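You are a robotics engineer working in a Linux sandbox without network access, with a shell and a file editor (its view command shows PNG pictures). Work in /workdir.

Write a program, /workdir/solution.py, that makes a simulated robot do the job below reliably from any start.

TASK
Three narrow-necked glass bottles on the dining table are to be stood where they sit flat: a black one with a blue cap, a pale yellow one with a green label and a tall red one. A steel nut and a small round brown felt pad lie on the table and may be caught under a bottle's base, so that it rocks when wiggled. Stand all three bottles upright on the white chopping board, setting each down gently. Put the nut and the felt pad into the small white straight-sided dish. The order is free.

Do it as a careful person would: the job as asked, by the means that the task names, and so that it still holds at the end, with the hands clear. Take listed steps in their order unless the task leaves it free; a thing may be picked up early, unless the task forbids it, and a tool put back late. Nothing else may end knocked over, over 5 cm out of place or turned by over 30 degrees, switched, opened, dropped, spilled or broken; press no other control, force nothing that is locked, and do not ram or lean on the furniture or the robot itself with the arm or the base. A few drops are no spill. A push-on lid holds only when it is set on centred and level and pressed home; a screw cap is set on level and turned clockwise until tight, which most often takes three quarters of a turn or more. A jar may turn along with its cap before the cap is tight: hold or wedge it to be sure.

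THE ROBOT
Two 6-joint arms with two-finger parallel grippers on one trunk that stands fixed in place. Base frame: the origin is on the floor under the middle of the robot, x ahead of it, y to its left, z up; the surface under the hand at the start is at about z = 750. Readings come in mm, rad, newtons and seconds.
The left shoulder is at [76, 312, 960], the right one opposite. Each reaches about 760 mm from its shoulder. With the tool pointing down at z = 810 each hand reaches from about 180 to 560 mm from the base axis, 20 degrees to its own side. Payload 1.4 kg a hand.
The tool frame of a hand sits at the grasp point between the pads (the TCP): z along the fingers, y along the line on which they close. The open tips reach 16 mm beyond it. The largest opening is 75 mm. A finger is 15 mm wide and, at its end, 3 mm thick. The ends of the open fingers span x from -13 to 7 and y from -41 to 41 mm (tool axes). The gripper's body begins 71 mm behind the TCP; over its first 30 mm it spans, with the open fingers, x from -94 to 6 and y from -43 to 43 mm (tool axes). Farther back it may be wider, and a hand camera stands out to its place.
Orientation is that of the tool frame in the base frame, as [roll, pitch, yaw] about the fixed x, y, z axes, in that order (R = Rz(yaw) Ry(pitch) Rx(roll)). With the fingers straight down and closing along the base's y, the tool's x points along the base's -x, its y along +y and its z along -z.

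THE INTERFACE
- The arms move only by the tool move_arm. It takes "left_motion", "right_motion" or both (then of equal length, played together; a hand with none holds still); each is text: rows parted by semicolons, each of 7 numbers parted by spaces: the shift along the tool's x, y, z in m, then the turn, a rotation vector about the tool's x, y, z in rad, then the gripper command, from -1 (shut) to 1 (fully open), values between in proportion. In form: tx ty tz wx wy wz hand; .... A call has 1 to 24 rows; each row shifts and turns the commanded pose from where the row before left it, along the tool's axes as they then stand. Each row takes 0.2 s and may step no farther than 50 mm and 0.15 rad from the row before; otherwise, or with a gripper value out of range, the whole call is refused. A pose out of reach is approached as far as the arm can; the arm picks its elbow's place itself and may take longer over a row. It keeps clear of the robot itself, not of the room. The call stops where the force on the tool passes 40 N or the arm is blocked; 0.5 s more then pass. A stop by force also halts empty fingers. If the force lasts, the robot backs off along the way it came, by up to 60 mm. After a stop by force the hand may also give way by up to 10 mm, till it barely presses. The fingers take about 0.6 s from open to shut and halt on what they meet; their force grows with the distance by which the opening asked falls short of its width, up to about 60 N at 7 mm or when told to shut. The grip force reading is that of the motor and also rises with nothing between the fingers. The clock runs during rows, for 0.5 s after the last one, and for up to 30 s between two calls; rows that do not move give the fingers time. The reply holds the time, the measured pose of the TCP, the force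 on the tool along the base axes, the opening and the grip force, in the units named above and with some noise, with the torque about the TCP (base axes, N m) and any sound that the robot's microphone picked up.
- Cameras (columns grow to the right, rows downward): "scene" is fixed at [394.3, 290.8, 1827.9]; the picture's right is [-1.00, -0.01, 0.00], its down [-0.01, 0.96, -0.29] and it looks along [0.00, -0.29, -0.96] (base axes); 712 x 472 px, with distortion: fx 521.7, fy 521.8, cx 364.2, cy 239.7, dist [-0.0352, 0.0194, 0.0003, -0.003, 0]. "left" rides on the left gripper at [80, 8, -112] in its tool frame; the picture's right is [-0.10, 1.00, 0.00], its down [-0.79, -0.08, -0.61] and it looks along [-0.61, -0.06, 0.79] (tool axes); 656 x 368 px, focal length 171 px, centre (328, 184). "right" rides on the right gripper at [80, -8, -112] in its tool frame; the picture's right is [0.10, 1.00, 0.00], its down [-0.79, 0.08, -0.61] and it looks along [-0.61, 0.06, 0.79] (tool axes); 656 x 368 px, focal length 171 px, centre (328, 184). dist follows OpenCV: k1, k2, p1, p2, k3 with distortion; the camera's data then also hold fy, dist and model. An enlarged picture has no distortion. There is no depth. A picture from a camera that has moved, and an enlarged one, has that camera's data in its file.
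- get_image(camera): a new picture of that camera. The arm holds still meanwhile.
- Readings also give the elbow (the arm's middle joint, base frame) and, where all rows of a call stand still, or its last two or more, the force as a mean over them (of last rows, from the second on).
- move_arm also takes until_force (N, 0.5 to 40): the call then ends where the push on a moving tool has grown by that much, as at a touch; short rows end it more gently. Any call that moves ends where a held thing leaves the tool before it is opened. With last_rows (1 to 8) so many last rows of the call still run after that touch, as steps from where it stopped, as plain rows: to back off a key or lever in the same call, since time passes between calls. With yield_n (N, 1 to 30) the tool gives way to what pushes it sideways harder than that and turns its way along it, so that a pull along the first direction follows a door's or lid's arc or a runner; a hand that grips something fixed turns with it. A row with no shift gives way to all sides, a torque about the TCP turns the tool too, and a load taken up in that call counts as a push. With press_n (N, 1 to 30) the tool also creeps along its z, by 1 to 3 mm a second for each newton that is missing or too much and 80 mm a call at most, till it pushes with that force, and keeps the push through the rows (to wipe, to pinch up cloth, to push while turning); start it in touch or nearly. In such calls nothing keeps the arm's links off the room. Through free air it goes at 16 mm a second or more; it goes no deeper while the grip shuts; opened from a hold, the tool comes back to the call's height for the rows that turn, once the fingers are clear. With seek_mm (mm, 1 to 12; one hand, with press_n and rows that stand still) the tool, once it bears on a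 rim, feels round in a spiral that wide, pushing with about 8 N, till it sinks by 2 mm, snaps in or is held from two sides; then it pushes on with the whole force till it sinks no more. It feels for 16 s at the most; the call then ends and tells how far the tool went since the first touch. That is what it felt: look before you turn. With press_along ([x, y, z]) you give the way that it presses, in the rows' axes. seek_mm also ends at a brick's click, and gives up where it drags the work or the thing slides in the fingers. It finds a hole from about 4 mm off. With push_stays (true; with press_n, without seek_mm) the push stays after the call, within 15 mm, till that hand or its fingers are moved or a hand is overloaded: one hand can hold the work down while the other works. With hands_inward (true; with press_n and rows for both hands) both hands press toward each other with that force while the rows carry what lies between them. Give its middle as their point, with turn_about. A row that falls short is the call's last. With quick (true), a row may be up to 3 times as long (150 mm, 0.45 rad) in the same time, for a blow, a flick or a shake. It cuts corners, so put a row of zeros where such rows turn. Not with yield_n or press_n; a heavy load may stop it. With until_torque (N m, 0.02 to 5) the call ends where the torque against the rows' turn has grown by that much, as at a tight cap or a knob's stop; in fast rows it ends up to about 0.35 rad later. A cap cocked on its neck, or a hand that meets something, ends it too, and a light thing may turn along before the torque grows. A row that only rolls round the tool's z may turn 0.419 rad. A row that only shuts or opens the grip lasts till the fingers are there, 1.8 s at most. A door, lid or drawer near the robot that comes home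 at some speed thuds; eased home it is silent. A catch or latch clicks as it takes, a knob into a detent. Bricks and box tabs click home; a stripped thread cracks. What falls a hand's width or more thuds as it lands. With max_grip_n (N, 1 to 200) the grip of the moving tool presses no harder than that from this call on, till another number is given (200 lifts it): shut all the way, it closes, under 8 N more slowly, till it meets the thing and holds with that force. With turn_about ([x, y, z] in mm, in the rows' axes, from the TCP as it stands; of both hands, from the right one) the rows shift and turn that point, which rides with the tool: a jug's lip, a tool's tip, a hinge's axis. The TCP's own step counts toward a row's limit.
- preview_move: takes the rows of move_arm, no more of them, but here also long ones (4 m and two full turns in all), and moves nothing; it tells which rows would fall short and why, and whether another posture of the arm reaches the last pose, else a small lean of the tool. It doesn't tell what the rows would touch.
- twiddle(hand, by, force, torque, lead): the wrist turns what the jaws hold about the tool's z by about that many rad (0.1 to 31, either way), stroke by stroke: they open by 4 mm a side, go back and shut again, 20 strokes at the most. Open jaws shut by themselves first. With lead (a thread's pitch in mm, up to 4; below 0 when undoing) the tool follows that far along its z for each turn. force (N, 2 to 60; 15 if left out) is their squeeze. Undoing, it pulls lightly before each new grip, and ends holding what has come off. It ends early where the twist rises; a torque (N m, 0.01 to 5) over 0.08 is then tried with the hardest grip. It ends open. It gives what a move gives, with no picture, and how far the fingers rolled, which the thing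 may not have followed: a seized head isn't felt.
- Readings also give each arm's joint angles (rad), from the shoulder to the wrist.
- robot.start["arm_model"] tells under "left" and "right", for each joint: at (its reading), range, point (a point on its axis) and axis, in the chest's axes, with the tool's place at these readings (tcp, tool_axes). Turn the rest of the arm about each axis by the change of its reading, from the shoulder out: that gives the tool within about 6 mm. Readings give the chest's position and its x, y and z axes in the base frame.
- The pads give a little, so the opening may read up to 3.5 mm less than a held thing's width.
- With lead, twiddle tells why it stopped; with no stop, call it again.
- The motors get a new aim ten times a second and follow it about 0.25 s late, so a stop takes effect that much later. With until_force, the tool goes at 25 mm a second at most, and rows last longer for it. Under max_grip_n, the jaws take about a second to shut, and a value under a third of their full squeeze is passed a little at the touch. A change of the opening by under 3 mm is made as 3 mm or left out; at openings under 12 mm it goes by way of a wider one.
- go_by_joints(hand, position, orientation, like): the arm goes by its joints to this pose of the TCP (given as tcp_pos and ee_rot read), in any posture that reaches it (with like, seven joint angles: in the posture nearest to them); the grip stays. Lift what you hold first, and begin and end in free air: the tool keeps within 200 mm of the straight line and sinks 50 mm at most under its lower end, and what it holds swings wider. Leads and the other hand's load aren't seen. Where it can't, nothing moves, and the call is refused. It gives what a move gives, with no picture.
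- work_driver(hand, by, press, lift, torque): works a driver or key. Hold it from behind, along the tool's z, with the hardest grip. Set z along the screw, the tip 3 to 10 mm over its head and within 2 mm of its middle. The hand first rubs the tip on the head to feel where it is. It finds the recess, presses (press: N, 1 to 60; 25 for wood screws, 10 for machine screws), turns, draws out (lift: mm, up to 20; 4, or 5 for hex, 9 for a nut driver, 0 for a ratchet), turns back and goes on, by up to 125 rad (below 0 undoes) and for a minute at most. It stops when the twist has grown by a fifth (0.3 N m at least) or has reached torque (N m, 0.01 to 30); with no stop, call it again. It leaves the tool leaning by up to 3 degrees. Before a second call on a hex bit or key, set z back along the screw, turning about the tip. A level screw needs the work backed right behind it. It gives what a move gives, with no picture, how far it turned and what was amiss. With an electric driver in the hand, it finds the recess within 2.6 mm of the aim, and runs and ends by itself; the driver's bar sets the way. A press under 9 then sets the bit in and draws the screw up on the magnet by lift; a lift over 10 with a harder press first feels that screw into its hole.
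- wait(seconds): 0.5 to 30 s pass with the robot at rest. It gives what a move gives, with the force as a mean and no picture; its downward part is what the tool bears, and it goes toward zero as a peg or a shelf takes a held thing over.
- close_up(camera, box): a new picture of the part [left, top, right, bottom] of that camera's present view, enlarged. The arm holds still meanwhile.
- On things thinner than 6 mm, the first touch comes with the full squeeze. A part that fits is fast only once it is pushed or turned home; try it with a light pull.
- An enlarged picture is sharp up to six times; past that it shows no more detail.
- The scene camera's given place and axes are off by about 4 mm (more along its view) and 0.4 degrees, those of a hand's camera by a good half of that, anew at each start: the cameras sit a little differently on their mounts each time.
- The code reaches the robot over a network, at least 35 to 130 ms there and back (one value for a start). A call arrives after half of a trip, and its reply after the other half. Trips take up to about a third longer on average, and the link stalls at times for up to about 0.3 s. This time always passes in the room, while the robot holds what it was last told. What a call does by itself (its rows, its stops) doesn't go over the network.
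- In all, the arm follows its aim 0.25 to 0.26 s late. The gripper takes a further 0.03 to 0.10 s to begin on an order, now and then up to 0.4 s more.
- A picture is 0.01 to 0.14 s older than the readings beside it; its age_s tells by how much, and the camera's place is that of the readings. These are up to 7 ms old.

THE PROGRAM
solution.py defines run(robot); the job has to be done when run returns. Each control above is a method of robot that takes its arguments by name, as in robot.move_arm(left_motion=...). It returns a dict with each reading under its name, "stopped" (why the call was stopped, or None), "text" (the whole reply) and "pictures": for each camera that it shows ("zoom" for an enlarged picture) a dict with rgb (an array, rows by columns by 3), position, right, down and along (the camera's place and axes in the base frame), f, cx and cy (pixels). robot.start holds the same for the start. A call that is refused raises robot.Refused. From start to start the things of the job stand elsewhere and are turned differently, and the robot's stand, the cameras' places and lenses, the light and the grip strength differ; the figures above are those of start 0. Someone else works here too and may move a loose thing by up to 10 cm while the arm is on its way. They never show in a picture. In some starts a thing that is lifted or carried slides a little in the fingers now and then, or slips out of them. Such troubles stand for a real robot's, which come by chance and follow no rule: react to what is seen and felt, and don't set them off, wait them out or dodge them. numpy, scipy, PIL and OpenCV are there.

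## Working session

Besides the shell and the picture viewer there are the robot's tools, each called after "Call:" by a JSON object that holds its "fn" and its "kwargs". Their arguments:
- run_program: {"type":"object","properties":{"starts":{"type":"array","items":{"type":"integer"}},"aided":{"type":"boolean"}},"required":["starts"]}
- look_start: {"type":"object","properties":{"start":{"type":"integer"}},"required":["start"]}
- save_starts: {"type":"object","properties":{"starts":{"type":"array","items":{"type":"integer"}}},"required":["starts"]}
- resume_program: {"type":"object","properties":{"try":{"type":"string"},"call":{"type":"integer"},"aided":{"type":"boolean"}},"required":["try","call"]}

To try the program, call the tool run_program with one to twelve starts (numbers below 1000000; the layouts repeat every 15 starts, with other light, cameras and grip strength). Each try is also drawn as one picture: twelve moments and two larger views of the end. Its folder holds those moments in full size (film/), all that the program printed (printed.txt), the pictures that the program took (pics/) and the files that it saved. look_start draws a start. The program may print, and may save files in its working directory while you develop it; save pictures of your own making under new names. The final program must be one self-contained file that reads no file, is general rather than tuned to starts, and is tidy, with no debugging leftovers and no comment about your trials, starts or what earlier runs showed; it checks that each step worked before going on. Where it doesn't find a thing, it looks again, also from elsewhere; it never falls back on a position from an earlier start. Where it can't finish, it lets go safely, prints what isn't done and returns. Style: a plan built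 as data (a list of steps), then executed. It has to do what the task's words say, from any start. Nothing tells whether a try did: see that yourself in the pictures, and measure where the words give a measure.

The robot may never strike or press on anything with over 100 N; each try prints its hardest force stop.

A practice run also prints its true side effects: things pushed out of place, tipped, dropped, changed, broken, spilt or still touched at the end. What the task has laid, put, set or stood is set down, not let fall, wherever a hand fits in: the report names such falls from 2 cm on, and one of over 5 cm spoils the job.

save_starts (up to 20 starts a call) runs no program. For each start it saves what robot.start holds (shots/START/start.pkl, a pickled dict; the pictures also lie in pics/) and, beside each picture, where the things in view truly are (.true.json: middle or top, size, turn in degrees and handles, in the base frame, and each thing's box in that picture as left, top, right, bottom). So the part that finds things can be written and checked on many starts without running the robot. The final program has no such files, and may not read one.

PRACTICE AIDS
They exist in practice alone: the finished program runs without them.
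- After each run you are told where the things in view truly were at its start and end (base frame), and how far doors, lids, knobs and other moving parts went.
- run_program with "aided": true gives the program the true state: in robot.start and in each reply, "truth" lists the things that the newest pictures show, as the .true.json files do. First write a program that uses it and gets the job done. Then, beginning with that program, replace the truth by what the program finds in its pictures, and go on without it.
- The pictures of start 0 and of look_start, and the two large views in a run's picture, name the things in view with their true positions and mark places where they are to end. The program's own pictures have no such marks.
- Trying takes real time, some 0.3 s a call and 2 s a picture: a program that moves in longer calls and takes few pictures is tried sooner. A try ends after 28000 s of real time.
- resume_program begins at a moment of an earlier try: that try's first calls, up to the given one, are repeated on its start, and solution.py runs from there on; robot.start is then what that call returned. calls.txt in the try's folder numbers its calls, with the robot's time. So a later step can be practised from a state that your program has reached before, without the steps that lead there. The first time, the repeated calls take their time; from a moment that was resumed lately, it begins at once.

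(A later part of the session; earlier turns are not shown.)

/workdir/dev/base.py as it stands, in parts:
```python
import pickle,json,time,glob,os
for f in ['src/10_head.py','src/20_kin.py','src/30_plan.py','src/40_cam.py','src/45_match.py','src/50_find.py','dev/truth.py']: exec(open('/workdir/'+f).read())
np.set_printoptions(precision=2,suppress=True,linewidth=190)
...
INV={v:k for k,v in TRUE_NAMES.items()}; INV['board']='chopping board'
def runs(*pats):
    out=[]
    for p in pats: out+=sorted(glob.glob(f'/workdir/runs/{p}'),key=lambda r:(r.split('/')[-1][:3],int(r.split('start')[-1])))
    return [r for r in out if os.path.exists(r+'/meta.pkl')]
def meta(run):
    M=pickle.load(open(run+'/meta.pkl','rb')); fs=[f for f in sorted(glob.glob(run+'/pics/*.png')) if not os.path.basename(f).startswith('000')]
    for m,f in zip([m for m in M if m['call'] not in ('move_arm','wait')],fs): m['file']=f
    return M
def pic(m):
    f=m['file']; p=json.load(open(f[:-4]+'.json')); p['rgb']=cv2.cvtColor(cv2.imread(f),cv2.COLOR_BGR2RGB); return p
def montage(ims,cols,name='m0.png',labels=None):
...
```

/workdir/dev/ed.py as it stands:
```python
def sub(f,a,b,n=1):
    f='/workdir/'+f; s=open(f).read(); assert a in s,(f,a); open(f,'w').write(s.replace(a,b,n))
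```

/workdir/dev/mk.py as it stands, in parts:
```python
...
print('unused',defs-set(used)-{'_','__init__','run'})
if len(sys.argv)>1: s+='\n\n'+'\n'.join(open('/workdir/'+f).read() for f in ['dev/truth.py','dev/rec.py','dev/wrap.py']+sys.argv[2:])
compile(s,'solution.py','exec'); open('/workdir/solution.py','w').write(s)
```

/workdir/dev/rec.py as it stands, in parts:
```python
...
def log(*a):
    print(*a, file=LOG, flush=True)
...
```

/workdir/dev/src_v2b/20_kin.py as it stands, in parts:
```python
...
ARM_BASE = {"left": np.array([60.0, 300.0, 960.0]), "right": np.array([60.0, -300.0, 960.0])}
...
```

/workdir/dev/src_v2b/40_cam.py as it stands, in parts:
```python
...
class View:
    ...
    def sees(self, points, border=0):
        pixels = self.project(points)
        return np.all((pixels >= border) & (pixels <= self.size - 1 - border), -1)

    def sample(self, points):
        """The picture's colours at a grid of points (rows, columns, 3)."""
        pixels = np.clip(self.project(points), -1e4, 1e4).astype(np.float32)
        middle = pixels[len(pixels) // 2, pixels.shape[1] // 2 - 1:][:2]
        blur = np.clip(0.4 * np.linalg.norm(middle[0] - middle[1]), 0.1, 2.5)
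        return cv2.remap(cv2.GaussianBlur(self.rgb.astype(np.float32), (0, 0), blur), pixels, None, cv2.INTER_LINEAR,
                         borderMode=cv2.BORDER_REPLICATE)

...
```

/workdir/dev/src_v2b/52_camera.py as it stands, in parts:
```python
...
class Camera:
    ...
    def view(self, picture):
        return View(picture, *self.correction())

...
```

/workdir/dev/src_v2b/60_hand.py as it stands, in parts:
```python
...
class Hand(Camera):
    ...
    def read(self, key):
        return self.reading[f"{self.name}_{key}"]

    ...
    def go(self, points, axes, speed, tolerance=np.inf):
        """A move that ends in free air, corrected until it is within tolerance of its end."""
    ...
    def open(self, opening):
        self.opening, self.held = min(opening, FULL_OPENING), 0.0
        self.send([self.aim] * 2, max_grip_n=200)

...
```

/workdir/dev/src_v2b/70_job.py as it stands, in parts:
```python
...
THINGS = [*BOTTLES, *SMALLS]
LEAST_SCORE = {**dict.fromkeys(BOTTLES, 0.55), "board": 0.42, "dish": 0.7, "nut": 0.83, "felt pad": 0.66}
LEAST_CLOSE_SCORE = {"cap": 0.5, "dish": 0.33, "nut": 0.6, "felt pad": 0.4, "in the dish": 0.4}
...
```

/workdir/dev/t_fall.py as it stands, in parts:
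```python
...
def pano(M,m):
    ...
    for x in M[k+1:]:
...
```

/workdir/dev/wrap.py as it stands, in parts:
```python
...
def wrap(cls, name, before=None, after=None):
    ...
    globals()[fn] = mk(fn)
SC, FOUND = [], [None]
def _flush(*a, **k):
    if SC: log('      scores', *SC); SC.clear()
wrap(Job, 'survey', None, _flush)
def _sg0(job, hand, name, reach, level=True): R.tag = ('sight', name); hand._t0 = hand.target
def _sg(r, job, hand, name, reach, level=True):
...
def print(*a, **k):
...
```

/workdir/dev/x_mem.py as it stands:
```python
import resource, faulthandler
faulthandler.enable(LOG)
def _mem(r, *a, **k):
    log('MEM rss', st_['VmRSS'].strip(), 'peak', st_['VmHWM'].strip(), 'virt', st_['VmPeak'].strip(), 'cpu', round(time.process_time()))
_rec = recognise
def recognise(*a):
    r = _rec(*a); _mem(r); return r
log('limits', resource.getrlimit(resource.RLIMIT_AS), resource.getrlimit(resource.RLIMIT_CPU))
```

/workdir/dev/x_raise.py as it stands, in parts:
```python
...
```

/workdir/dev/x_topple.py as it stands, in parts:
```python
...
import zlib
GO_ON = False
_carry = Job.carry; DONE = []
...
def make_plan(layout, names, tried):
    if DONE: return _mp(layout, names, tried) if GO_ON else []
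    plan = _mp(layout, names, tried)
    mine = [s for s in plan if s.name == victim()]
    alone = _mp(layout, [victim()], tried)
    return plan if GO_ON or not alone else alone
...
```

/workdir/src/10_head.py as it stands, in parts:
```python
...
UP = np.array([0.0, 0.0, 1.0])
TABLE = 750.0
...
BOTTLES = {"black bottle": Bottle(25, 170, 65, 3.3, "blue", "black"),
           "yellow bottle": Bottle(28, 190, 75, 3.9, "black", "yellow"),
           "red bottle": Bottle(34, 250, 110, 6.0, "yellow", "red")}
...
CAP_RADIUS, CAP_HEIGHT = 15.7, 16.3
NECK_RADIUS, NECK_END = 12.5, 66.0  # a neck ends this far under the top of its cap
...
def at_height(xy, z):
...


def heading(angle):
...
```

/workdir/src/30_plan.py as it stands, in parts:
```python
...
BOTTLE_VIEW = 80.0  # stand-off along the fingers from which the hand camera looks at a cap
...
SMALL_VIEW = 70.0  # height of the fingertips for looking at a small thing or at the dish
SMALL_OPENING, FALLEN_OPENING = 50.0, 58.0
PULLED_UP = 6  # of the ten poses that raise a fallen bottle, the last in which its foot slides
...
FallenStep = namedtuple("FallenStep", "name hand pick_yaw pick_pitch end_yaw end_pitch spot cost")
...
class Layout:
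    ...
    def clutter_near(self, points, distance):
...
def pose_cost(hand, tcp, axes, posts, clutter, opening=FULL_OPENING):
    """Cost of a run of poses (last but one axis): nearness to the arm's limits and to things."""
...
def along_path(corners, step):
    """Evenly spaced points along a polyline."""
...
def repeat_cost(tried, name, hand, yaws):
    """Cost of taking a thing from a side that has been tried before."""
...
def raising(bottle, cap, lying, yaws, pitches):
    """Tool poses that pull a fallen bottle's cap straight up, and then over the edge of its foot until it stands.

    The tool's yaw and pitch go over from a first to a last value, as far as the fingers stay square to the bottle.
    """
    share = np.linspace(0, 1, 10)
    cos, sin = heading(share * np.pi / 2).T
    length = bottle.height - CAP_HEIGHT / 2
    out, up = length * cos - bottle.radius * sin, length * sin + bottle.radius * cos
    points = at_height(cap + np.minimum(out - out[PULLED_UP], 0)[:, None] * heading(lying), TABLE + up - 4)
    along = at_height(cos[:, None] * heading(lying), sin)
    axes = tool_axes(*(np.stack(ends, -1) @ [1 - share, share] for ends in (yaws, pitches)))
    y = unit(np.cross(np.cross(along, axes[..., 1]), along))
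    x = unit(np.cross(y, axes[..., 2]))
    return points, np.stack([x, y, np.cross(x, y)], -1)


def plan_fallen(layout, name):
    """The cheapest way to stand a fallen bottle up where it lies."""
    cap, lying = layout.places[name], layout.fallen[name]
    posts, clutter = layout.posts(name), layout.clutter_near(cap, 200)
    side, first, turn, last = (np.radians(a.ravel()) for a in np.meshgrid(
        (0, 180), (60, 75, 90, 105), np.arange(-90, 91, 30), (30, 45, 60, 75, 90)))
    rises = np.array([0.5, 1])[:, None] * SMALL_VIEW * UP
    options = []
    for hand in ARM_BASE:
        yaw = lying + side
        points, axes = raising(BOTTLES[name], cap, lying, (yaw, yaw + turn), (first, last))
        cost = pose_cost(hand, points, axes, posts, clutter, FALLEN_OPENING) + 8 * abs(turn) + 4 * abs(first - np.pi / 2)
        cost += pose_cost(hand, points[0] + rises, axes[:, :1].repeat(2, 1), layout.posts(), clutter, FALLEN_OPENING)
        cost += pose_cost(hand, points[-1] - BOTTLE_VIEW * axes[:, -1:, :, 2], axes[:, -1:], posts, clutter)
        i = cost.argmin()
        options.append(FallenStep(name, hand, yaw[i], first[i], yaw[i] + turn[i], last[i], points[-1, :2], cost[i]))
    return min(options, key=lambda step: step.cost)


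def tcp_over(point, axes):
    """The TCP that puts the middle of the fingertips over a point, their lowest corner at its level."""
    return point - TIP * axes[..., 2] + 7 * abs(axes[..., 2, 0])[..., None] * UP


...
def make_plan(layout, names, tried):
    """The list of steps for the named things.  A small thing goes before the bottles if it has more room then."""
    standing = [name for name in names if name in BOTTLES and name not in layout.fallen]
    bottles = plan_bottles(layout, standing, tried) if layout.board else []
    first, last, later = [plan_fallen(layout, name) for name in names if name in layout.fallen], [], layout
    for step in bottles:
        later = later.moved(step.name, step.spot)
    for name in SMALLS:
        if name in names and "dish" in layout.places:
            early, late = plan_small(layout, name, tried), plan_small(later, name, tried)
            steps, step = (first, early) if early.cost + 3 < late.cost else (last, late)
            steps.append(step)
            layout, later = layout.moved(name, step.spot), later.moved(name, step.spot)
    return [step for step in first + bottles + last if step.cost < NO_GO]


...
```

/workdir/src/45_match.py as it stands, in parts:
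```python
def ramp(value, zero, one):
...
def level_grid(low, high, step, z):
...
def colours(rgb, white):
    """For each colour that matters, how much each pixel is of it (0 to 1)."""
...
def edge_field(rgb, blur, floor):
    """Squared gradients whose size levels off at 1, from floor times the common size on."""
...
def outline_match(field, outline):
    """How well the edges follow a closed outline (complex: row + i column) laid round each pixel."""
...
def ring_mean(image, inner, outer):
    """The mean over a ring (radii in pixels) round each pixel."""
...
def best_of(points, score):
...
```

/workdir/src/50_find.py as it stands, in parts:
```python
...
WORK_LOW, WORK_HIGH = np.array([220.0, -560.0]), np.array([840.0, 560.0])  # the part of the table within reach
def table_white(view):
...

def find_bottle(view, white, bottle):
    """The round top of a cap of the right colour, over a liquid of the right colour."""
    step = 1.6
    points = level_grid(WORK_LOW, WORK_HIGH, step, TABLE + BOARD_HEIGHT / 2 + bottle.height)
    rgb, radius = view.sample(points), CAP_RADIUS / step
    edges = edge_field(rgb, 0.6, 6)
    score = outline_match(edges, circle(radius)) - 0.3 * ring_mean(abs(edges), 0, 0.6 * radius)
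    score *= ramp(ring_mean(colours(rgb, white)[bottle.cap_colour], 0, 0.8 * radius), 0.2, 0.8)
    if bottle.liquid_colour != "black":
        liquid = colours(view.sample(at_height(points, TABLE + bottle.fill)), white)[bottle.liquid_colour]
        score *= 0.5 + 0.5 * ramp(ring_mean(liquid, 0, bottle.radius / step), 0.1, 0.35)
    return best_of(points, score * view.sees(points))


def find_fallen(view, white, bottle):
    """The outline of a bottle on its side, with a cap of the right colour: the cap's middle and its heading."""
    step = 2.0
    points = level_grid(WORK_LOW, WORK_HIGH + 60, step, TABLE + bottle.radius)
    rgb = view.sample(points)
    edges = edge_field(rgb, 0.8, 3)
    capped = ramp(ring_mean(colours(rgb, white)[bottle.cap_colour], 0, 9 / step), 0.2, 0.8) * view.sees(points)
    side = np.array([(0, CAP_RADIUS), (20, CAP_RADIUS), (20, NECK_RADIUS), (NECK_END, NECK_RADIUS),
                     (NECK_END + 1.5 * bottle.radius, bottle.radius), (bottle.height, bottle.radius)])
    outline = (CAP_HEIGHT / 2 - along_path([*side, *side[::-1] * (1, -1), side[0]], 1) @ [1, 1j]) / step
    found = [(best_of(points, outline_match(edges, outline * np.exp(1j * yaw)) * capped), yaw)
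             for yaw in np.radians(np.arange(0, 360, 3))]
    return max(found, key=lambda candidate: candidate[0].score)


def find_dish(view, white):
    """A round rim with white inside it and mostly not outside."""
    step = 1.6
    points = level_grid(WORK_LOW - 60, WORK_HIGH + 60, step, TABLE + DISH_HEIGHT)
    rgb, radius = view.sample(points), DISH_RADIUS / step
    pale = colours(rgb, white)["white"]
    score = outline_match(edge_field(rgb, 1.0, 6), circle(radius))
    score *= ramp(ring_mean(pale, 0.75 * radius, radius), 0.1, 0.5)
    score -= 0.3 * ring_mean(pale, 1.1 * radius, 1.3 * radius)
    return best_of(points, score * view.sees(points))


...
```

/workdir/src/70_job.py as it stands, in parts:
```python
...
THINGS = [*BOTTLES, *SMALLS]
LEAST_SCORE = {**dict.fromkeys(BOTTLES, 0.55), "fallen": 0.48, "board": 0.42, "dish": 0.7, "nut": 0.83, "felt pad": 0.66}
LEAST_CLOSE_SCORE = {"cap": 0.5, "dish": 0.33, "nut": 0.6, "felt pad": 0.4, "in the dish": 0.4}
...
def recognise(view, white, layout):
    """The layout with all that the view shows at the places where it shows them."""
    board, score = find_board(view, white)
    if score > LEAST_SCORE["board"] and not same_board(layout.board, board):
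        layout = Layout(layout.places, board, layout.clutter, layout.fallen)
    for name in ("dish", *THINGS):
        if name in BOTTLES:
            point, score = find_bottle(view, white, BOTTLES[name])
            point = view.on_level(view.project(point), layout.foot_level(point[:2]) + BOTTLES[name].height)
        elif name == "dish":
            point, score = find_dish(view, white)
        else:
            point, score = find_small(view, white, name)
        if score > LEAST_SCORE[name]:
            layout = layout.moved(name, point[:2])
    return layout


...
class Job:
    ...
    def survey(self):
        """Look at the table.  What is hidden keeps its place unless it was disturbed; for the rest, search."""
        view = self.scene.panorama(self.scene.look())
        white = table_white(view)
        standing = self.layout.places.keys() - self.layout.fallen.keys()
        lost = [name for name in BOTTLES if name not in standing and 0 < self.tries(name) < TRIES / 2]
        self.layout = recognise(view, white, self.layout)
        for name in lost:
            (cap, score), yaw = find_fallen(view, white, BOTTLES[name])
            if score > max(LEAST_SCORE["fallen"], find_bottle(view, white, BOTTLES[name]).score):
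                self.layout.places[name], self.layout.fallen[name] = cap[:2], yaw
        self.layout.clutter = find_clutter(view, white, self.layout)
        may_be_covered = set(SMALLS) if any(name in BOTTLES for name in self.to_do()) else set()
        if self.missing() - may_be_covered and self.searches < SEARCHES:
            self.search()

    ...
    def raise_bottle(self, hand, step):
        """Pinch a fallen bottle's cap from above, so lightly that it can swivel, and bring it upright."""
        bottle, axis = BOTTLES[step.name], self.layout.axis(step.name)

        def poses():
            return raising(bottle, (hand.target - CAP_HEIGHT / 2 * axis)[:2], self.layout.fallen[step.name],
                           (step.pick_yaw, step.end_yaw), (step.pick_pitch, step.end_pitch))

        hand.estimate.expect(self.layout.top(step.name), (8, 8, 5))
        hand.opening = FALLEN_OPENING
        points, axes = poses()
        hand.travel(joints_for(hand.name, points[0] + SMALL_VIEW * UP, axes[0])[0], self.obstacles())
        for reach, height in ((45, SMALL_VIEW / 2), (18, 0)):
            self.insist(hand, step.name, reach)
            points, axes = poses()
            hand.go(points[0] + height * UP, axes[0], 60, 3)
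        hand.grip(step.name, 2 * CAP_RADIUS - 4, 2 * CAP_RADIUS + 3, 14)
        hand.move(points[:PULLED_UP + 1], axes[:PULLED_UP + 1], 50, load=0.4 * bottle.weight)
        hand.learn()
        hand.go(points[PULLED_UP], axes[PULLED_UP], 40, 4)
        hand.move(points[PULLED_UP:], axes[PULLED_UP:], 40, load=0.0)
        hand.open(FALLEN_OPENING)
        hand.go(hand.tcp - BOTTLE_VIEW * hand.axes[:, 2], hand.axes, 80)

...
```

```bash
cd /workdir; for r in 032_start201 033_start202 034_start203 035_start204 036_start208 037_start210; do echo "-- $r"; grep -v "scores\|Not done\|SURVEY\|^real\|to open\|backed\|fallen {}" runs/$r/log.txt | sed 's/ e \[[^]]*\]//; s/ off \[[^]]*\]//; s/np.float64//' | cut -c1-130 | head -13; done
```

```text
-- 032_start201
fallen {'black bottle': (2.6179938779914944)} [('black bottle', 35), ('yellow bottle', 6), ('red bottle', 7), ('felt pad', 5), ('n
== black bottle left [330.  75. 330.  60.] [377.   57.9] 35
 13 sight cap 0.86 miss [ 2.1 -2.3 -6.4] rel [19.2  1.  65.9] | [373  64 739 808] t95
 16 sight cap 1.03 miss [ 1.6 -1.1 -3.6] rel [16.7 -0.2 31.7] | [373  64 739 808] t95
 17 at        [304.6 100.2 771.3] w 0.0 -0.4 op 57.9 | [373  64 739 808] t95
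 18 shut      [303.2 100.1 769. ] w 0.0 0.4 op 31.0 | [372  63 737 809] t95
 20 moved     [303.3 100.1 894.5] w 1.3 3.7 op 31.2 | [346  79 746 918] t35
 22 moved     [306.3  97.5 900. ] w 3.7 3.0 op 31.0 | [344  79 746 922] t29
 24 moved     [376.7  58.8 909.5] w 0.0 0.3 op 31.2 | [383  57 750 920] t0
 25 opened    [376.7  58.8 909.7] w 0.0 0.4 op 58.1 | [382  57 750 920] t0
-- 033_start202
fallen {'red bottle': (1.6755160819145565)} [('red bottle', 78), ('black bottle', 8), ('yellow bottle', 6), ('felt pad', 7), ('nut
== red bottle left [96. 60. 36. 30.] [537.1 287.2] 78
 14 sight cap 0.69 miss [  5.6 -17.3   7.7] rel [29.   3.6 63.4] | [534 293 747 821] t90
 17 sight cap 0.59 miss [ 1.  -6.2  4. ] rel [11.   0.1 30. ] | [534 293 747 821] t90
 21 at        [534.4 406.6 784.5] w 0.0 -2.4 op 58.0 | [531 293 744 822] t90
PRINT red bottle: the fingers missed the red bottle
 22 TROUBLE   [541.  408.7 789.5] w 0.0 -3.8 op 43.4 | [537 294 747 820] t90
 23 opened    [533.3 405.6 786.9] w 0.0 -7.2 op 74.9 | [531 294 743 825] t90
fallen {'red bottle': (1.6231562043547265)} [('red bottle', 78), ('black bottle', 8), ('yellow bottle', 6), ('felt pad', 7), ('nut
== red bottle left [93. 60. 33. 30.] [534.6 288.7] 78
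 37 sight cap 0.69 miss [  4.5 -16.3   7.4] rel [34.7  2.  55.2] | [531 294 743 825] t90
 40 sight cap 0.56 miss [-0.2 -5.2  2.5] rel [ 7.3 -0.5 29.8] | [531 294 743 825] t90
 44 at        [535.5 408.9 783.6] w 0.0 -1.8 op 58.0 | [524 293 738 829] t90
-- 034_start203
fallen {'yellow bottle': (3.141592653589793)} [('black bottle', 9), ('red bottle', 4), ('felt pad', 2), ('nut', 10)]
-- 035_start204
fallen {'yellow bottle': (4.71238898038469)} [('yellow bottle', 34), ('black bottle', 7), ('red bottle', 6), ('felt pad', 21), ('n
== yellow bottle right [270.  60. 300.  30.] [ 504.  -255.3] 34
 14 sight cap 0.56 miss [-21.7  16.2  -1.9] rel [36.9  3.4 51.7] | [ 502 -255  745  811] t90
 18 sight cap 0.57 miss [-0.5  0.  -0.2] rel [10.2  1.8 30.5] | [ 502 -255  745  811] t90
 20 at        [ 483.1 -339.2  774.8] w 0.0 -0.1 op 58.1 | [ 502 -255  745  811] t90
 21 shut      [ 481.  -338.4  771.9] w 0.0 0.6 op 31.2 | [ 502 -255  745  810] t90
 23 moved     [ 480.6 -333.4  907.1] w 1.6 4.5 op 31.2 | [ 493 -283  746  934] t37
 25 moved     [ 481.8 -339.5  914.8] w 4.5 4.7 op 31.2 | [ 497 -293  746  940] t32
 27 moved     [ 480.4 -248.2  928.2] w 0.0 -0.2 op 31.2 | [ 497 -248  749  943] t3
 28 opened    [ 481.2 -246.6  928.4] w 0.0 -0.3 op 58.1 | [ 493 -243  750  940] t0
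-- 036_start208
fallen {'black bottle': (3.0892327760299634)} [('black bottle', 31), ('yellow bottle', 7), ('red bottle', 5), ('felt pad', 0), ('n
== black bottle right [357.  90. 357.  30.] [400.2  61.6] 31
 16 sight cap 0.92 miss [-10.6  -4.1  -2.1] rel [17.7  2.9 66.6] | [392  58 733 813] t95
 21 sight cap 1.05 miss [ 0.4 -0.4 -4.2] rel [ 7.1  2.2 32.4] | [392  58 733 813] t95
 23 at        [307.6  61.7 773.1] w 0.0 -0.0 op 58.1 | [392  58 733 813] t95
 24 shut      [307.6  61.8 772.7] w 0.0 -0.2 op 31.4 | [391  56 732 814] t95
 26 moved     [304.4  58.4 889. ] w 1.3 3.9 op 31.0 | [368  54 741 911] t44
 28 moved     [306.1  59.4 897.3] w 3.9 4.2 op 31.0 | [364  56 742 917] t38
 30 moved     [391.8  55.3 915.7] w 0.0 -0.5 op 31.4 | [411  57 748 925] t6
 31 opened    [391.2  55.9 916.7] w 0.0 -0.6 op 58.1 | [421  56 750 920] t0
-- 037_start210
fallen {'black bottle': (3.036872898470133)} [('black bottle', 32), ('yellow bottle', 7), ('red bottle', 5), ('felt pad', 1), ('nu
== black bottle left [354. 105. 354.  60.] [361.8 199.2] 32
 14 sight cap 0.96 miss [12.  -4.2  3.3] rel [-9.1  3.3 64.8] | [352 198 731 816] t95
 18 sight cap 0.90 miss [-5.2  3.5 18.1] rel [ 3.9  3.7 25.5] | [352 198 731 816] t95
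 19 at        [286.9 204.9 772.2] w 0.0 -0.4 op 58.0 | [352 198 731 816] t95
 20 shut      [285.5 206.1 770.3] w 0.0 0.0 op 31.6 | [353 200 730 815] t95
 22 moved     [286.9 206.  897.9] w 1.3 1.2 op 31.3 | [326 202 741 921] t36
 24 moved     [286.6 205.7 898.3] w 1.2 1.4 op 31.3 | [325 202 741 921] t36
 26 moved     [373.9 197.2 915.2] w 0.0 1.1 op 31.3 | [372 197 749 923] t3
 27 opened    [374.1 198.6 912.7] w 0.0 1.3 op 58.3 | [377 197 750 920] t0
```

```bash
cd /workdir; cat > dev/t_fall2.py <<'EOF'
import re
src=open('/workdir/dev/t_fall.py').read().split("if __name__")[0]; exec(src)
n=0; allup=[]
for run in runs('019*','02[0356]*'):
    M=meta(run); L=open(run+'/log.txt').read().split('\n')
    for a,b in zip(L,L[1:]):
        if 'SURVEY' in a and b.strip().startswith('scores'):
            sc=[float(x) for x in re.findall(r'bot (\d\.\d+)',b)]
            if len(sc)!=3: continue
            allup+=sc; k=int(a.split()[0])
            m=[m for m in M if m['call']=='get_image' and m['kw']['camera']=='scene' and m['n']<=k][-1]
            for (name,bt),s in zip(BOTTLES.items(),sc):
                key=(run,name)
                if s<0.72 and key!=globals().get('lastkey'):
                    lastkey=key; big=pano(M,m); (p,l),yaw=find_fallen(big,table_white(big),bt); t=m['truth'].get(INV[name])
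                    print(run[-12:],name[:3],f'up {s:.2f} lie {l:.2f}',p[:2].round(),t and t['centre'][:2],'FALSE' if l>max(s,.48) else '',flush=True)
print(len(allup),np.mean(np.array(allup)<.72),np.mean(np.array(allup)<.55))
EOF
timeout 550 python3 dev/t_fall2.py; python3 - <<'EOF'
exec(open('/workdir/dev/base.py').read())
M=meta('/workdir/runs/033_start202'); ms=[m for m in M if 'file' in m and m['kw']['camera']=='left'][:4]
f=cv2.imread('/workdir/runs/033_start202/film.png')[...,::-1]
montage([pic(ms[0])['rgb'],pic(ms[2])['rgb'],f[:400,:656],f[:400,640:]],2)
EOF
```

```text
019_start200 yel up 0.68 lie 0.44 [254. 278.] [487.0, -390.0] 
019_start241 red up 0.37 lie 0.28 [570.  -8.] [656.0, 81.0] 
019_start254 bla up 0.66 lie 0.16 [536. 106.] [547.0, 149.0] 
019_start254 red up 0.17 lie 0.45 [ 272. -432.] [632.0, 99.0] 
023_start207 yel up 0.70 lie 0.39 [242. 202.] [552.0, -116.0] 
025_start320 yel up 0.68 lie 0.39 [ 242. -162.] [550.0, -102.0] 
025_start322 yel up 0.68 lie 0.43 [458. 138.] [558.0, -60.0] 
025_start324 red up 0.11 lie 0.37 [630. -10.] [607.0, 27.0] 
025_start326 red up 0.25 lie 0.33 [ 686. -422.] [598.0, 36.0] 
025_start327 red up 0.46 lie 0.53 [ 324. -206.] [645.0, -50.0] FALSE
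026_start327 red up 0.48 lie 0.48 [ 664. -374.] [629.0, -50.0] 
026_start334 yel up 0.70 lie 0.57 [590. 352.] [549.0, -55.0] 
903 0.04540420819490587 0.0221483942414175
```

View /workdir/m0.png

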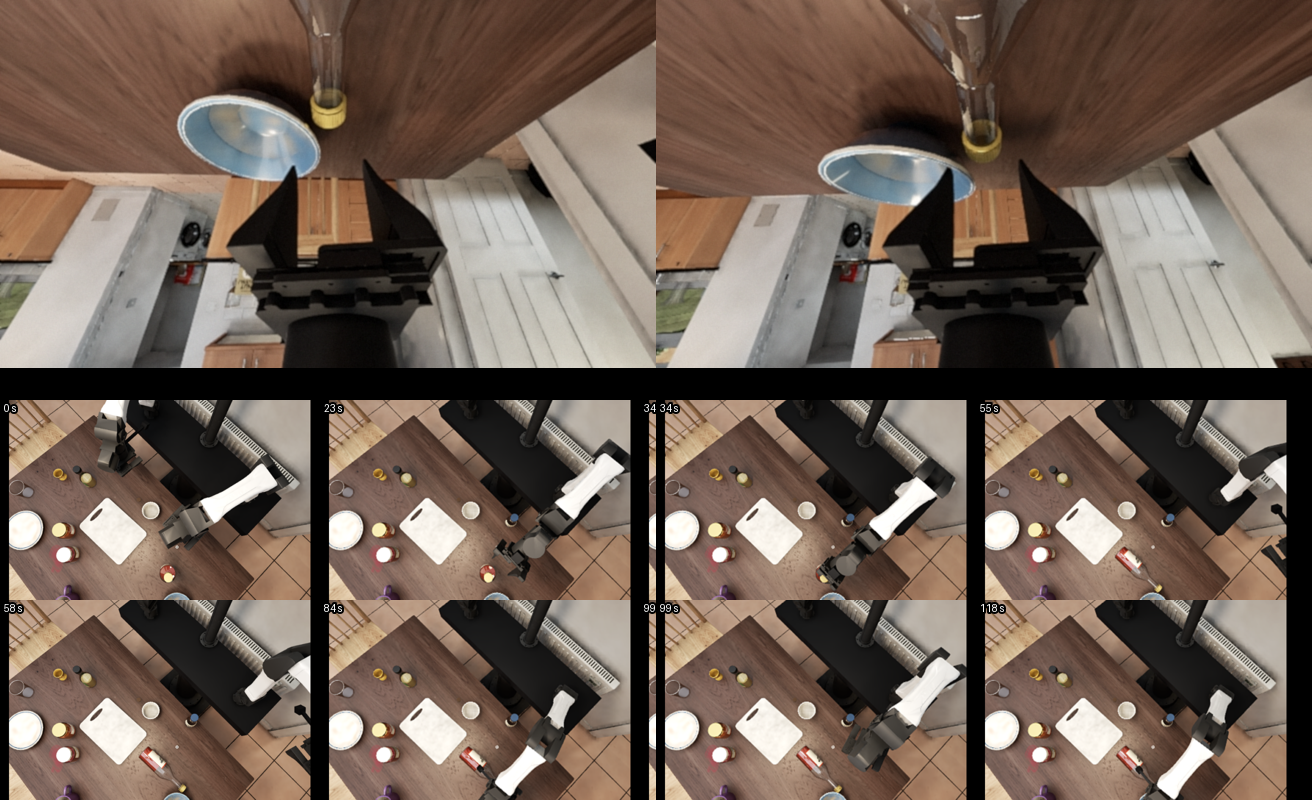

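```bash
cd /workdir; python3 - <<'EOF'
exec(open('/workdir/dev/ed.py').read())
P='src/30_plan.py'; J='src/70_job.py'; F='src/50_find.py'
sub(F,'''def find_bottle(view, white, bottle):''','''def liquid_match(rgb, white, bottle, step):
    """From a half to one, by how well the colour round each pixel suits a bottle's liquid.  Black tells nothing."""
    share = ring_mean(colours(rgb, white)[bottle.liquid_colour], 0, bottle.radius / step)
    return 0.5 + 0.5 * np.maximum(ramp(share, 0.1, 0.35), bottle.liquid_colour == "black")


def find_bottle(view, white, bottle):''')
sub(F,'''    if bottle.liquid_colour != "black":
        liquid = colours(view.sample(at_height(points, TABLE + bottle.fill)), white)[bottle.liquid_colour]
        score *= 0.5 + 0.5 * ramp(ring_mean(liquid, 0, bottle.radius / step), 0.1, 0.35)
''','''    score *= liquid_match(view.sample(at_height(points, TABLE + bottle.fill)), white, bottle, step)
''')
s=open(F).read(); a=s.index('def find_fallen'); b=s.index('def find_dish')
s=s[:a]+'''def find_fallen(view, white, bottle):
    """The outline of a bottle on its side, with the right colours at its ends: the cap's middle, and its yaw."""
    step = 2.0
    points = level_grid(WORK_LOW, WORK_HIGH + 60, step, TABLE + bottle.radius)
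    rgb = view.sample(points)
    edges, liquid = edge_field(rgb, 0.8, 3), liquid_match(rgb, white, bottle, step)
    cap = ramp(ring_mean(colours(rgb, white)[bottle.cap_colour], 0, 9 / step), 0.2, 0.8) * view.sees(points)
    side = np.array([(0, CAP_RADIUS), (20, CAP_RADIUS), (20, NECK_RADIUS), (NECK_END, NECK_RADIUS),
                     (NECK_END + 1.5 * bottle.radius, bottle.radius), (bottle.height, bottle.radius)])
    outline = (CAP_HEIGHT / 2 - along_path([*side, *side[::-1] * (1, -1), side[0]], 1) @ [1, 1j]) / step
    found = []
    for yaw in np.radians(np.arange(0, 360, 3)):
        foot = ndimage.shift(liquid, (bottle.height - 35) / step * heading(yaw), order=0)
        found.append((best_of(points, outline_match(edges, outline * np.exp(1j * yaw)) * cap * foot), yaw))
    return max(found, key=lambda candidate: candidate[0].score)


'''+s[b:]
open(F,'w').write(s)
s=open(P).read(); a=s.index('def plan_fallen'); b=s.index('def tcp_over')
s=s[:a]+'''def plan_fallen(layout, name, tried):
    """The cheapest way to stand a fallen bottle up where it lies."""
    cap, lying = layout.places[name], layout.fallen[name]
    posts, clutter = layout.posts(name), layout.clutter_near(cap, 200)
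    with_body = np.vstack([posts, [post for post in layout.posts() if post[2] > CAP_RADIUS]])
    side, first, turn, last = (np.radians(a.ravel()) for a in np.meshgrid(
        (0, 180), (60, 70, 80, 90, 98, 106), np.arange(-90, 91, 30), (30, 45, 60, 75, 90)))
    yaw, rises = lying + side, np.array([0, 0.5, 1])[:, None] * SMALL_VIEW * UP
    points, axes = raising(BOTTLES[name], cap, lying, (yaw, yaw + turn), (first, last))
    options = []
    for hand in ARM_BASE:
        cost = pose_cost(hand, points[0] + rises, axes[:, :1].repeat(3, 1), with_body, clutter, FALLEN_OPENING)
        cost += pose_cost(hand, points[1:], axes[:, 1:], posts, clutter, 2 * CAP_RADIUS)
        cost += pose_cost(hand, points[-1] - BOTTLE_VIEW * axes[:, -1:, :, 2], axes[:, -1:], posts, clutter)
        cost += 8 * abs(turn) + 4 * abs(first - np.pi / 2) + repeat_cost(tried, name, hand, yaw)
        i = cost.argmin()
        options.append(FallenStep(name, hand, yaw[i], first[i], yaw[i] + turn[i], last[i], points[-1, :2], cost[i]))
    return min(options, key=lambda step: step.cost)


'''+s[b:]
open(P,'w').write(s)
sub(P,"plan_fallen(layout, name) for name in names if name in layout.fallen], [], layout","plan_fallen(layout, name, tried) for name in names if name in layout.fallen], [], layout")
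sub(P,"TABLE + up - 4)","TABLE + up - 4 * cos)")
sub(J,"hand.go(points[PULLED_UP], axes[PULLED_UP], 40, 4)","hand.go(points[PULLED_UP], axes[PULLED_UP], 40, 3)")
sub(J,'''LEAST_SCORE = {**dict.fromkeys(BOTTLES, 0.55), "fallen": 0.48, "board": 0.42, "dish": 0.7, "nut": 0.83, "felt pad": 0.66}''','''LEAST_SCORE = {**dict.fromkeys(BOTTLES, 0.55), "fallen bottle": 0.48,
               "board": 0.42, "dish": 0.7, "nut": 0.83, "felt pad": 0.66}''')
sub(J,'LEAST_SCORE["fallen"]','LEAST_SCORE["fallen bottle"]')
EOF
sh dev/mk.sh dev dev/x_raise.py; python3 dev/t_fall.py | sed 's/ [0-9.]*s$//'; timeout 400 python3 dev/t_fall2.py
```

```text
unused set()
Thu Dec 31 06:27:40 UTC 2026
200 | bla up 0.94 lie 0.58 | yel up 0.65 lie 0.36 | red up 0.36 lie 0.31 *t90 [ 146.29 -447.7 ]
201 | bla up 0.56 lie 0.67 *t95 [-2.45 -2.42] | yel up 0.92 lie 0.54 | red up 0.96 lie 0.21
202 | bla up 0.96 lie 0.56 | yel up 0.90 lie 0.32 | red up 0.39 lie 0.81 *t90 [2.21 2.79]
203 | bla up 0.96 lie 0.44 | yel up 0.19 lie 0.65 *t90 [-6.15  2.  ] | red up 0.98 lie 0.28
204 | bla up 0.97 lie 0.42 | yel up 0.27 lie 0.81 *t90 [ 2.   -8.15] | red up 0.95 lie 0.20
205 | bla up 0.95 lie 0.33 | yel up 0.85 lie 0.36 | red up 0.23 lie 0.73 *t90 [-12.88 -10.09]
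206 | bla up 0.93 lie 0.35 | yel up 0.87 lie 0.44 | red up 0.36 lie 0.74 *t90 [ 5.89 17.87]
207 | bla up 0.19 lie 0.62 *t95 [176.75  37.09] | yel up 0.90 lie 0.43 | red up 0.38 lie 0.21 *t79 [-288.12 -600.69]
208 | bla up 0.57 lie 0.70 *t95 [0.74 3.98] | yel up 0.92 lie 0.30 | red up 0.97 lie 0.17
209 | bla up 0.96 lie 0.40 | yel up 0.22 lie 0.59 *t90 [-6.63 -5.92] | red up 0.85 lie 0.41
210 | bla up 0.59 lie 0.68 *t95 [0.43 1.97] | yel up 0.91 lie 0.47 | red up 0.91 lie 0.18
340 | bla up 0.29 lie 0.51 *t95 [1.75 1.54] | yel up 0.94 lie 0.34 | red up 0.97 lie 0.54
019_start200 yel up 0.68 lie 0.35 [ 796. -194.] [487.0, -390.0] 
019_start241 red up 0.37 lie 0.19 [582.  -2.] [656.0, 81.0] 
019_start254 bla up 0.66 lie 0.16 [536. 106.] [547.0, 149.0] 
019_start254 red up 0.17 lie 0.32 [ 698. -126.] [632.0, 99.0] 
023_start207 yel up 0.70 lie 0.29 [ 774. -134.] [552.0, -116.0] 
025_start320 yel up 0.68 lie 0.32 [ 244. -284.] [550.0, -102.0] 
025_start322 yel up 0.68 lie 0.27 [776. -28.] [558.0, -60.0] 
025_start324 red up 0.11 lie 0.26 [ 750. -122.] [607.0, 27.0] 
025_start326 red up 0.25 lie 0.19 [ 772. -332.] [598.0, 36.0] 
025_start327 red up 0.46 lie 0.50 [ 692. -360.] [645.0, -50.0] FALSE
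026_start327 red up 0.48 lie 0.48 [ 664. -374.] [629.0, -50.0] 
026_start334 yel up 0.70 lie 0.29 [590. 352.] [549.0, -55.0] 
903 0.04540420819490587 0.0221483942414175
```

```bash
cd /workdir; python3 - <<'EOF'
exec(open('/workdir/dev/ed.py').read())
J='src/70_job.py'
sub(J,'''LEAST_SCORE = {**dict.fromkeys(BOTTLES, 0.55), "fallen bottle": 0.48,
               "board": 0.42, "dish": 0.7, "nut": 0.83, "felt pad": 0.66}''','''LEAST_SCORE = {**dict.fromkeys(BOTTLES, 0.55), "board": 0.42, "dish": 0.7, "nut": 0.83, "felt pad": 0.66}''')
sub(J,'LEAST_SCORE["fallen bottle"]','LEAST_SCORE[name]')
sub('dev/wrap.py',"SC, FOUND = [], [None]\n","SC, FOUND = [], [None]\n_ff = find_fallen\ndef find_fallen(*a):\n    r = _ff(*a); log('      fallen?', a[2].liquid_colour, f'{r[0].score:.2f}', r[0].point, round(np.degrees(r[1]))); return r\n")
src=open('/workdir/dev/t_fall.py').read().split("if __name__")[0]; exec(src)
M=meta('/workdir/runs/031_start340'); m=[m for m in M if m['call']=='get_image' and m['kw']['camera']=='scene'][1]
big=pano(M,m); print(find_fallen(big,table_white(big),BOTTLES['black bottle']))
EOF
sed 's/^GO_ON = False/GO_ON = True/; s/    alone = _mp(layout, \[victim()\], tried)/    alone = None/' dev/x_topple.py > dev/x_topple_all.py; sh dev/mk.sh dev dev/x_topple_all.py dev/x_mem.py
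```

```text
(Found(point=array([274.,  98., 775.]), score=0.602271318435669), np.float64(3.036872898470133))
unused set()
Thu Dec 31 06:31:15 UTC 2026
```

Call:
{"fn": "run_program", "kwargs": {"starts": [212,213,214,215,216,218,219,220], "aided": true}}

```text
start 212: the program ran to its end; ended at 362 s after 274 calls; force stops 0; side effects: none; picture: runs/038_start212/film.png
truly, at the start (base frame, mm): soy sauce bottle middle [404.0, 244.0, 835.0], turned 100.0 degrees; chopping board middle [590.0, -30.0, 755.0], turned -90.0 degrees; steel nut middle [277.0, 132.0, 753.0], turned 101.0 degrees; ramekin middle [395.0, 31.0, 773.0], turned -24.0 degrees; salad dressing bottle middle [389.0, -339.0, 845.0], turned 61.0 degrees; felt pad middle [400.0, -110.0, 752.0], turned -23.0 degrees; rosehip syrup bottle middle [505.0, 256.0, 875.0], turned 96.0 degrees; used cereal bowl middle [600.0, 400.0, 780.0], turned -90.0 degrees
truly, at the end (base frame, mm): soy sauce bottle middle [551.0, 52.0, 846.0], turned 84.0 degrees; chopping board middle [590.0, -30.0, 755.0], turned -90.0 degrees; steel nut middle [409.0, 47.0, 757.0], turned 10.0 degrees; ramekin middle [396.0, 32.0, 773.0], turned -23.0 degrees; salad dressing bottle middle [549.0, -59.0, 856.0], turned 94.0 degrees; felt pad middle [382.0, 31.0, 756.0], turned 21.0 degrees; rosehip syrup bottle middle [626.0, 2.0, 886.0], turned 93.0 degrees
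felt pad: the felt pad is not where it was seen
red bottle: let go at the edge
Done: the bottles stand on the board, and the nut and the felt pad lie in the dish.

start 213: the program ran to its end; ended at 868 s after 558 calls; force stops 0; side effects: salad dressing bottle tipped; salad dressing bottle was dropped, not set down; salad dressing bottle was let fall 5 cm into its place; picture: runs/038_start213/film.png
truly, at the start (base frame, mm): soy sauce bottle middle [389.0, 112.0, 835.0], turned -10.0 degrees; chopping board middle [590.0, 20.0, 755.0], turned -90.0 degrees; steel nut middle [300.0, 114.0, 753.0], turned 23.0 degrees; ramekin middle [381.0, 0.0, 773.0], turned -92.0 degrees; salad dressing bottle middle [506.0, -171.0, 845.0], turned -106.0 degrees; felt pad middle [358.0, -158.0, 752.0], turned -160.0 degrees; rosehip syrup bottle middle [596.0, 283.0, 875.0], turned 117.0 degrees; used cereal bowl middle [600.0, 450.0, 780.0], turned -90.0 degrees
truly, at the end (base frame, mm): soy sauce bottle middle [552.0, 10.0, 846.0], turned -27.0 degrees; chopping board middle [590.0, 20.0, 755.0], turned -90.0 degrees; steel nut middle [395.0, -5.0, 757.0], turned 60.0 degrees; ramekin middle [382.0, 4.0, 773.0], turned -89.0 degrees; salad dressing bottle middle [549.0, -309.0, 778.0], turned -171.0 degrees; felt pad middle [370.0, -7.0, 756.0], turned -141.0 degrees; rosehip syrup bottle middle [581.0, 103.0, 886.0], turned 67.0 degrees
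yellow bottle: let go at the edge
yellow bottle: the right hand lost its grip
yellow bottle: the fingers missed the yellow bottle
yellow bottle: the yellow bottle is not where it was seen
black bottle: the left hand lost its grip
red bottle: the left hand lost its grip
nut: the nut is not where it was seen
Not done: the yellow bottle is not seen on the board.

start 214: the program ran to its end; ended at 325 s after 255 calls; force stops 0; side effects: none; picture: runs/038_start214/film.png
truly, at the start (base frame, mm): soy sauce bottle middle [396.0, 112.0, 835.0], turned -47.0 degrees; chopping board middle [590.0, -30.0, 755.0], turned -90.0 degrees; steel nut middle [508.0, 188.0, 753.0], turned -43.0 degrees; ramekin middle [300.0, -60.0, 773.0], turned 66.0 degrees; salad dressing bottle middle [472.0, -316.0, 845.0], turned -125.0 degrees; felt pad middle [285.0, -195.0, 752.0], turned -43.0 degrees; rosehip syrup bottle middle [596.0, 231.0, 875.0], turned 151.0 degrees; used cereal bowl middle [600.0, 400.0, 780.0], turned -90.0 degrees
truly, at the end (base frame, mm): soy sauce bottle middle [552.0, 53.0, 846.0], turned -7.0 degrees; chopping board middle [590.0, -30.0, 755.0], turned -90.0 degrees; steel nut middle [301.0, -51.0, 757.0], turned -152.0 degrees; ramekin middle [303.0, -59.0, 773.0], turned 66.0 degrees; salad dressing bottle middle [547.0, -56.0, 856.0], turned -97.0 degrees; felt pad middle [292.0, -70.0, 756.0], turned -22.0 degrees; rosehip syrup bottle middle [632.0, 4.0, 886.0], turned 131.0 degrees
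black bottle: let go at the edge
Done: the bottles stand on the board, and the nut and the felt pad lie in the dish.

start 215: the program ran to its end; ended at 699 s after 409 calls; force stops 0; side effects: rosehip syrup bottle tipped; rosehip syrup bottle was dropped, not set down; rosehip syrup bottle was let fall 9 cm into its place; picture: runs/038_start215/film.png
truly, at the start (base frame, mm): soy sauce bottle middle [342.0, 70.0, 835.0], turned -180.0 degrees; chopping board middle [590.0, -80.0, 755.0], turned -90.0 degrees; steel nut middle [323.0, 169.0, 753.0], turned 43.0 degrees; ramekin middle [297.0, -146.0, 773.0], turned 167.0 degrees; salad dressing bottle middle [487.0, -390.0, 845.0], turned 154.0 degrees; felt pad middle [343.0, -302.0, 752.0], turned -94.0 degrees; rosehip syrup bottle middle [712.0, 180.0, 875.0], turned -117.0 degrees
truly, at the end (base frame, mm): soy sauce bottle middle [543.0, -3.0, 846.0], turned -173.0 degrees; chopping board middle [590.0, -80.0, 755.0], turned -90.0 degrees; ramekin middle [296.0, -146.0, 773.0], turned 169.0 degrees; salad dressing bottle middle [551.0, -110.0, 856.0], turned -173.0 degrees; felt pad middle [286.0, -152.0, 756.0], turned -59.0 degrees; rosehip syrup bottle middle [694.0, 229.0, 784.0], turned 162.0 degrees
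red bottle: let go at the edge
Not done: the red bottle is not seen on the board.

start 216: the program ran to its end; ended at 355 s after 284 calls; force stops 0; side effects: none; picture: runs/038_start216/film.png
truly, at the start (base frame, mm): soy sauce bottle middle [303.0, 114.0, 835.0], turned 169.0 degrees; chopping board middle [575.0, -137.0, 755.0], turned -96.0 degrees; steel nut middle [425.0, 90.0, 753.0], turned -158.0 degrees; ramekin middle [346.0, -26.0, 773.0], turned -130.0 degrees; salad dressing bottle middle [339.0, -297.0, 845.0], turned -144.0 degrees; felt pad middle [369.0, -212.0, 752.0], turned 156.0 degrees; rosehip syrup bottle middle [503.0, 180.0, 875.0], turned -155.0 degrees; used cereal bowl middle [600.0, 400.0, 780.0], turned -90.0 degrees; egg cup middle [600.0, -450.0, 776.0], turned -90.0 degrees
truly, at the end (base frame, mm): soy sauce bottle middle [614.0, -114.0, 846.0], turned 127.0 degrees; chopping board middle [575.0, -137.0, 755.0], turned -96.0 degrees; steel nut middle [340.0, -18.0, 759.0], turned 156.0 degrees; ramekin middle [346.0, -26.0, 773.0], turned -130.0 degrees; salad dressing bottle middle [509.0, -190.0, 856.0], turned -175.0 degrees; felt pad middle [338.0, -35.0, 756.0], turned 161.0 degrees; rosehip syrup bottle middle [540.0, -46.0, 886.0], turned -172.0 degrees
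yellow bottle: let go at the edge
red bottle: the left hand lost its grip
Done: the bottles stand on the board, and the nut and the felt pad lie in the dish.

start 218: the program ran to its end; ended at 301 s after 247 calls; force stops 0; side effects: none; picture: runs/038_start218/film.png
truly, at the start (base frame, mm): soy sauce bottle middle [301.0, 165.0, 835.0], turned 91.0 degrees; chopping board middle [579.0, 25.0, 755.0], turned -91.0 degrees; steel nut middle [413.0, 296.0, 753.0], turned -90.0 degrees; ramekin middle [353.0, 68.0, 773.0], turned 62.0 degrees; salad dressing bottle middle [369.0, -60.0, 845.0], turned -9.0 degrees; felt pad middle [353.0, -257.0, 752.0], turned 67.0 degrees; rosehip syrup bottle middle [546.0, 246.0, 875.0], turned -99.0 degrees
truly, at the end (base frame, mm): soy sauce bottle middle [534.0, 107.0, 846.0], turned 122.0 degrees; chopping board middle [579.0, 25.0, 755.0], turned -91.0 degrees; steel nut middle [355.0, 81.0, 757.0], turned 178.0 degrees; ramekin middle [354.0, 67.0, 773.0], turned 63.0 degrees; salad dressing bottle middle [530.0, -11.0, 856.0], turned 6.0 degrees; felt pad middle [350.0, 60.0, 756.0], turned 110.0 degrees; rosehip syrup bottle middle [616.0, 57.0, 886.0], turned -116.0 degrees
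black bottle: let go at the edge
Done: the bottles stand on the board, and the nut and the felt pad lie in the dish.

start 219: the program ran to its end; ended at 354 s after 285 calls; force stops 0; side effects: none; picture: runs/038_start219/film.png
truly, at the start (base frame, mm): soy sauce bottle middle [311.0, 90.0, 835.0], turned 6.0 degrees; chopping board middle [576.0, 24.0, 755.0], turned 87.0 degrees; steel nut middle [377.0, 68.0, 753.0], turned 142.0 degrees; ramekin middle [387.0, -82.0, 773.0], turned 131.0 degrees; salad dressing bottle middle [427.0, -306.0, 845.0], turned -125.0 degrees; felt pad middle [306.0, -96.0, 752.0], turned 58.0 degrees; rosehip syrup bottle middle [455.0, 275.0, 875.0], turned 24.0 degrees
truly, at the end (base frame, mm): soy sauce bottle middle [625.0, -7.0, 846.0], turned -25.0 degrees; chopping board middle [576.0, 24.0, 755.0], turned 87.0 degrees; steel nut middle [391.0, -94.0, 760.0], turned 116.0 degrees; ramekin middle [387.0, -82.0, 773.0], turned 131.0 degrees; salad dressing bottle middle [520.0, -56.0, 856.0], turned -29.0 degrees; felt pad middle [384.0, -80.0, 756.0], turned 157.0 degrees; rosehip syrup bottle middle [534.0, 52.0, 886.0], turned 0.0 degrees
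yellow bottle: let go at the edge
Done: the bottles stand on the board, and the nut and the felt pad lie in the dish.

start 220: the program ran to its end; ended at 336 s after 264 calls; force stops 0; side effects: none; picture: runs/038_start220/film.png
truly, at the start (base frame, mm): soy sauce bottle middle [442.0, 110.0, 835.0], turned 25.0 degrees; chopping board middle [590.0, 20.0, 755.0], turned -90.0 degrees; steel nut middle [340.0, 116.0, 753.0], turned 70.0 degrees; ramekin middle [425.0, -88.0, 773.0], turned 71.0 degrees; salad dressing bottle middle [297.0, -215.0, 845.0], turned -123.0 degrees; felt pad middle [450.0, -256.0, 752.0], turned -94.0 degrees; rosehip syrup bottle middle [717.0, 272.0, 875.0], turned -41.0 degrees; used cereal bowl middle [600.0, 450.0, 780.0], turned -90.0 degrees
truly, at the end (base frame, mm): soy sauce bottle middle [548.0, 57.0, 846.0], turned 24.0 degrees; chopping board middle [590.0, 20.0, 755.0], turned -90.0 degrees; steel nut middle [444.0, -101.0, 757.0], turned -115.0 degrees; ramekin middle [428.0, -87.0, 773.0], turned 71.0 degrees; salad dressing bottle middle [593.0, -23.0, 856.0], turned 0.0 degrees; felt pad middle [413.0, -97.0, 756.0], turned -69.0 degrees; rosehip syrup bottle middle [626.0, 104.0, 886.0], turned -58.0 degrees
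yellow bottle: let go at the edge
Done: the bottles stand on the board, and the nut and the felt pad lie in the dish.
```

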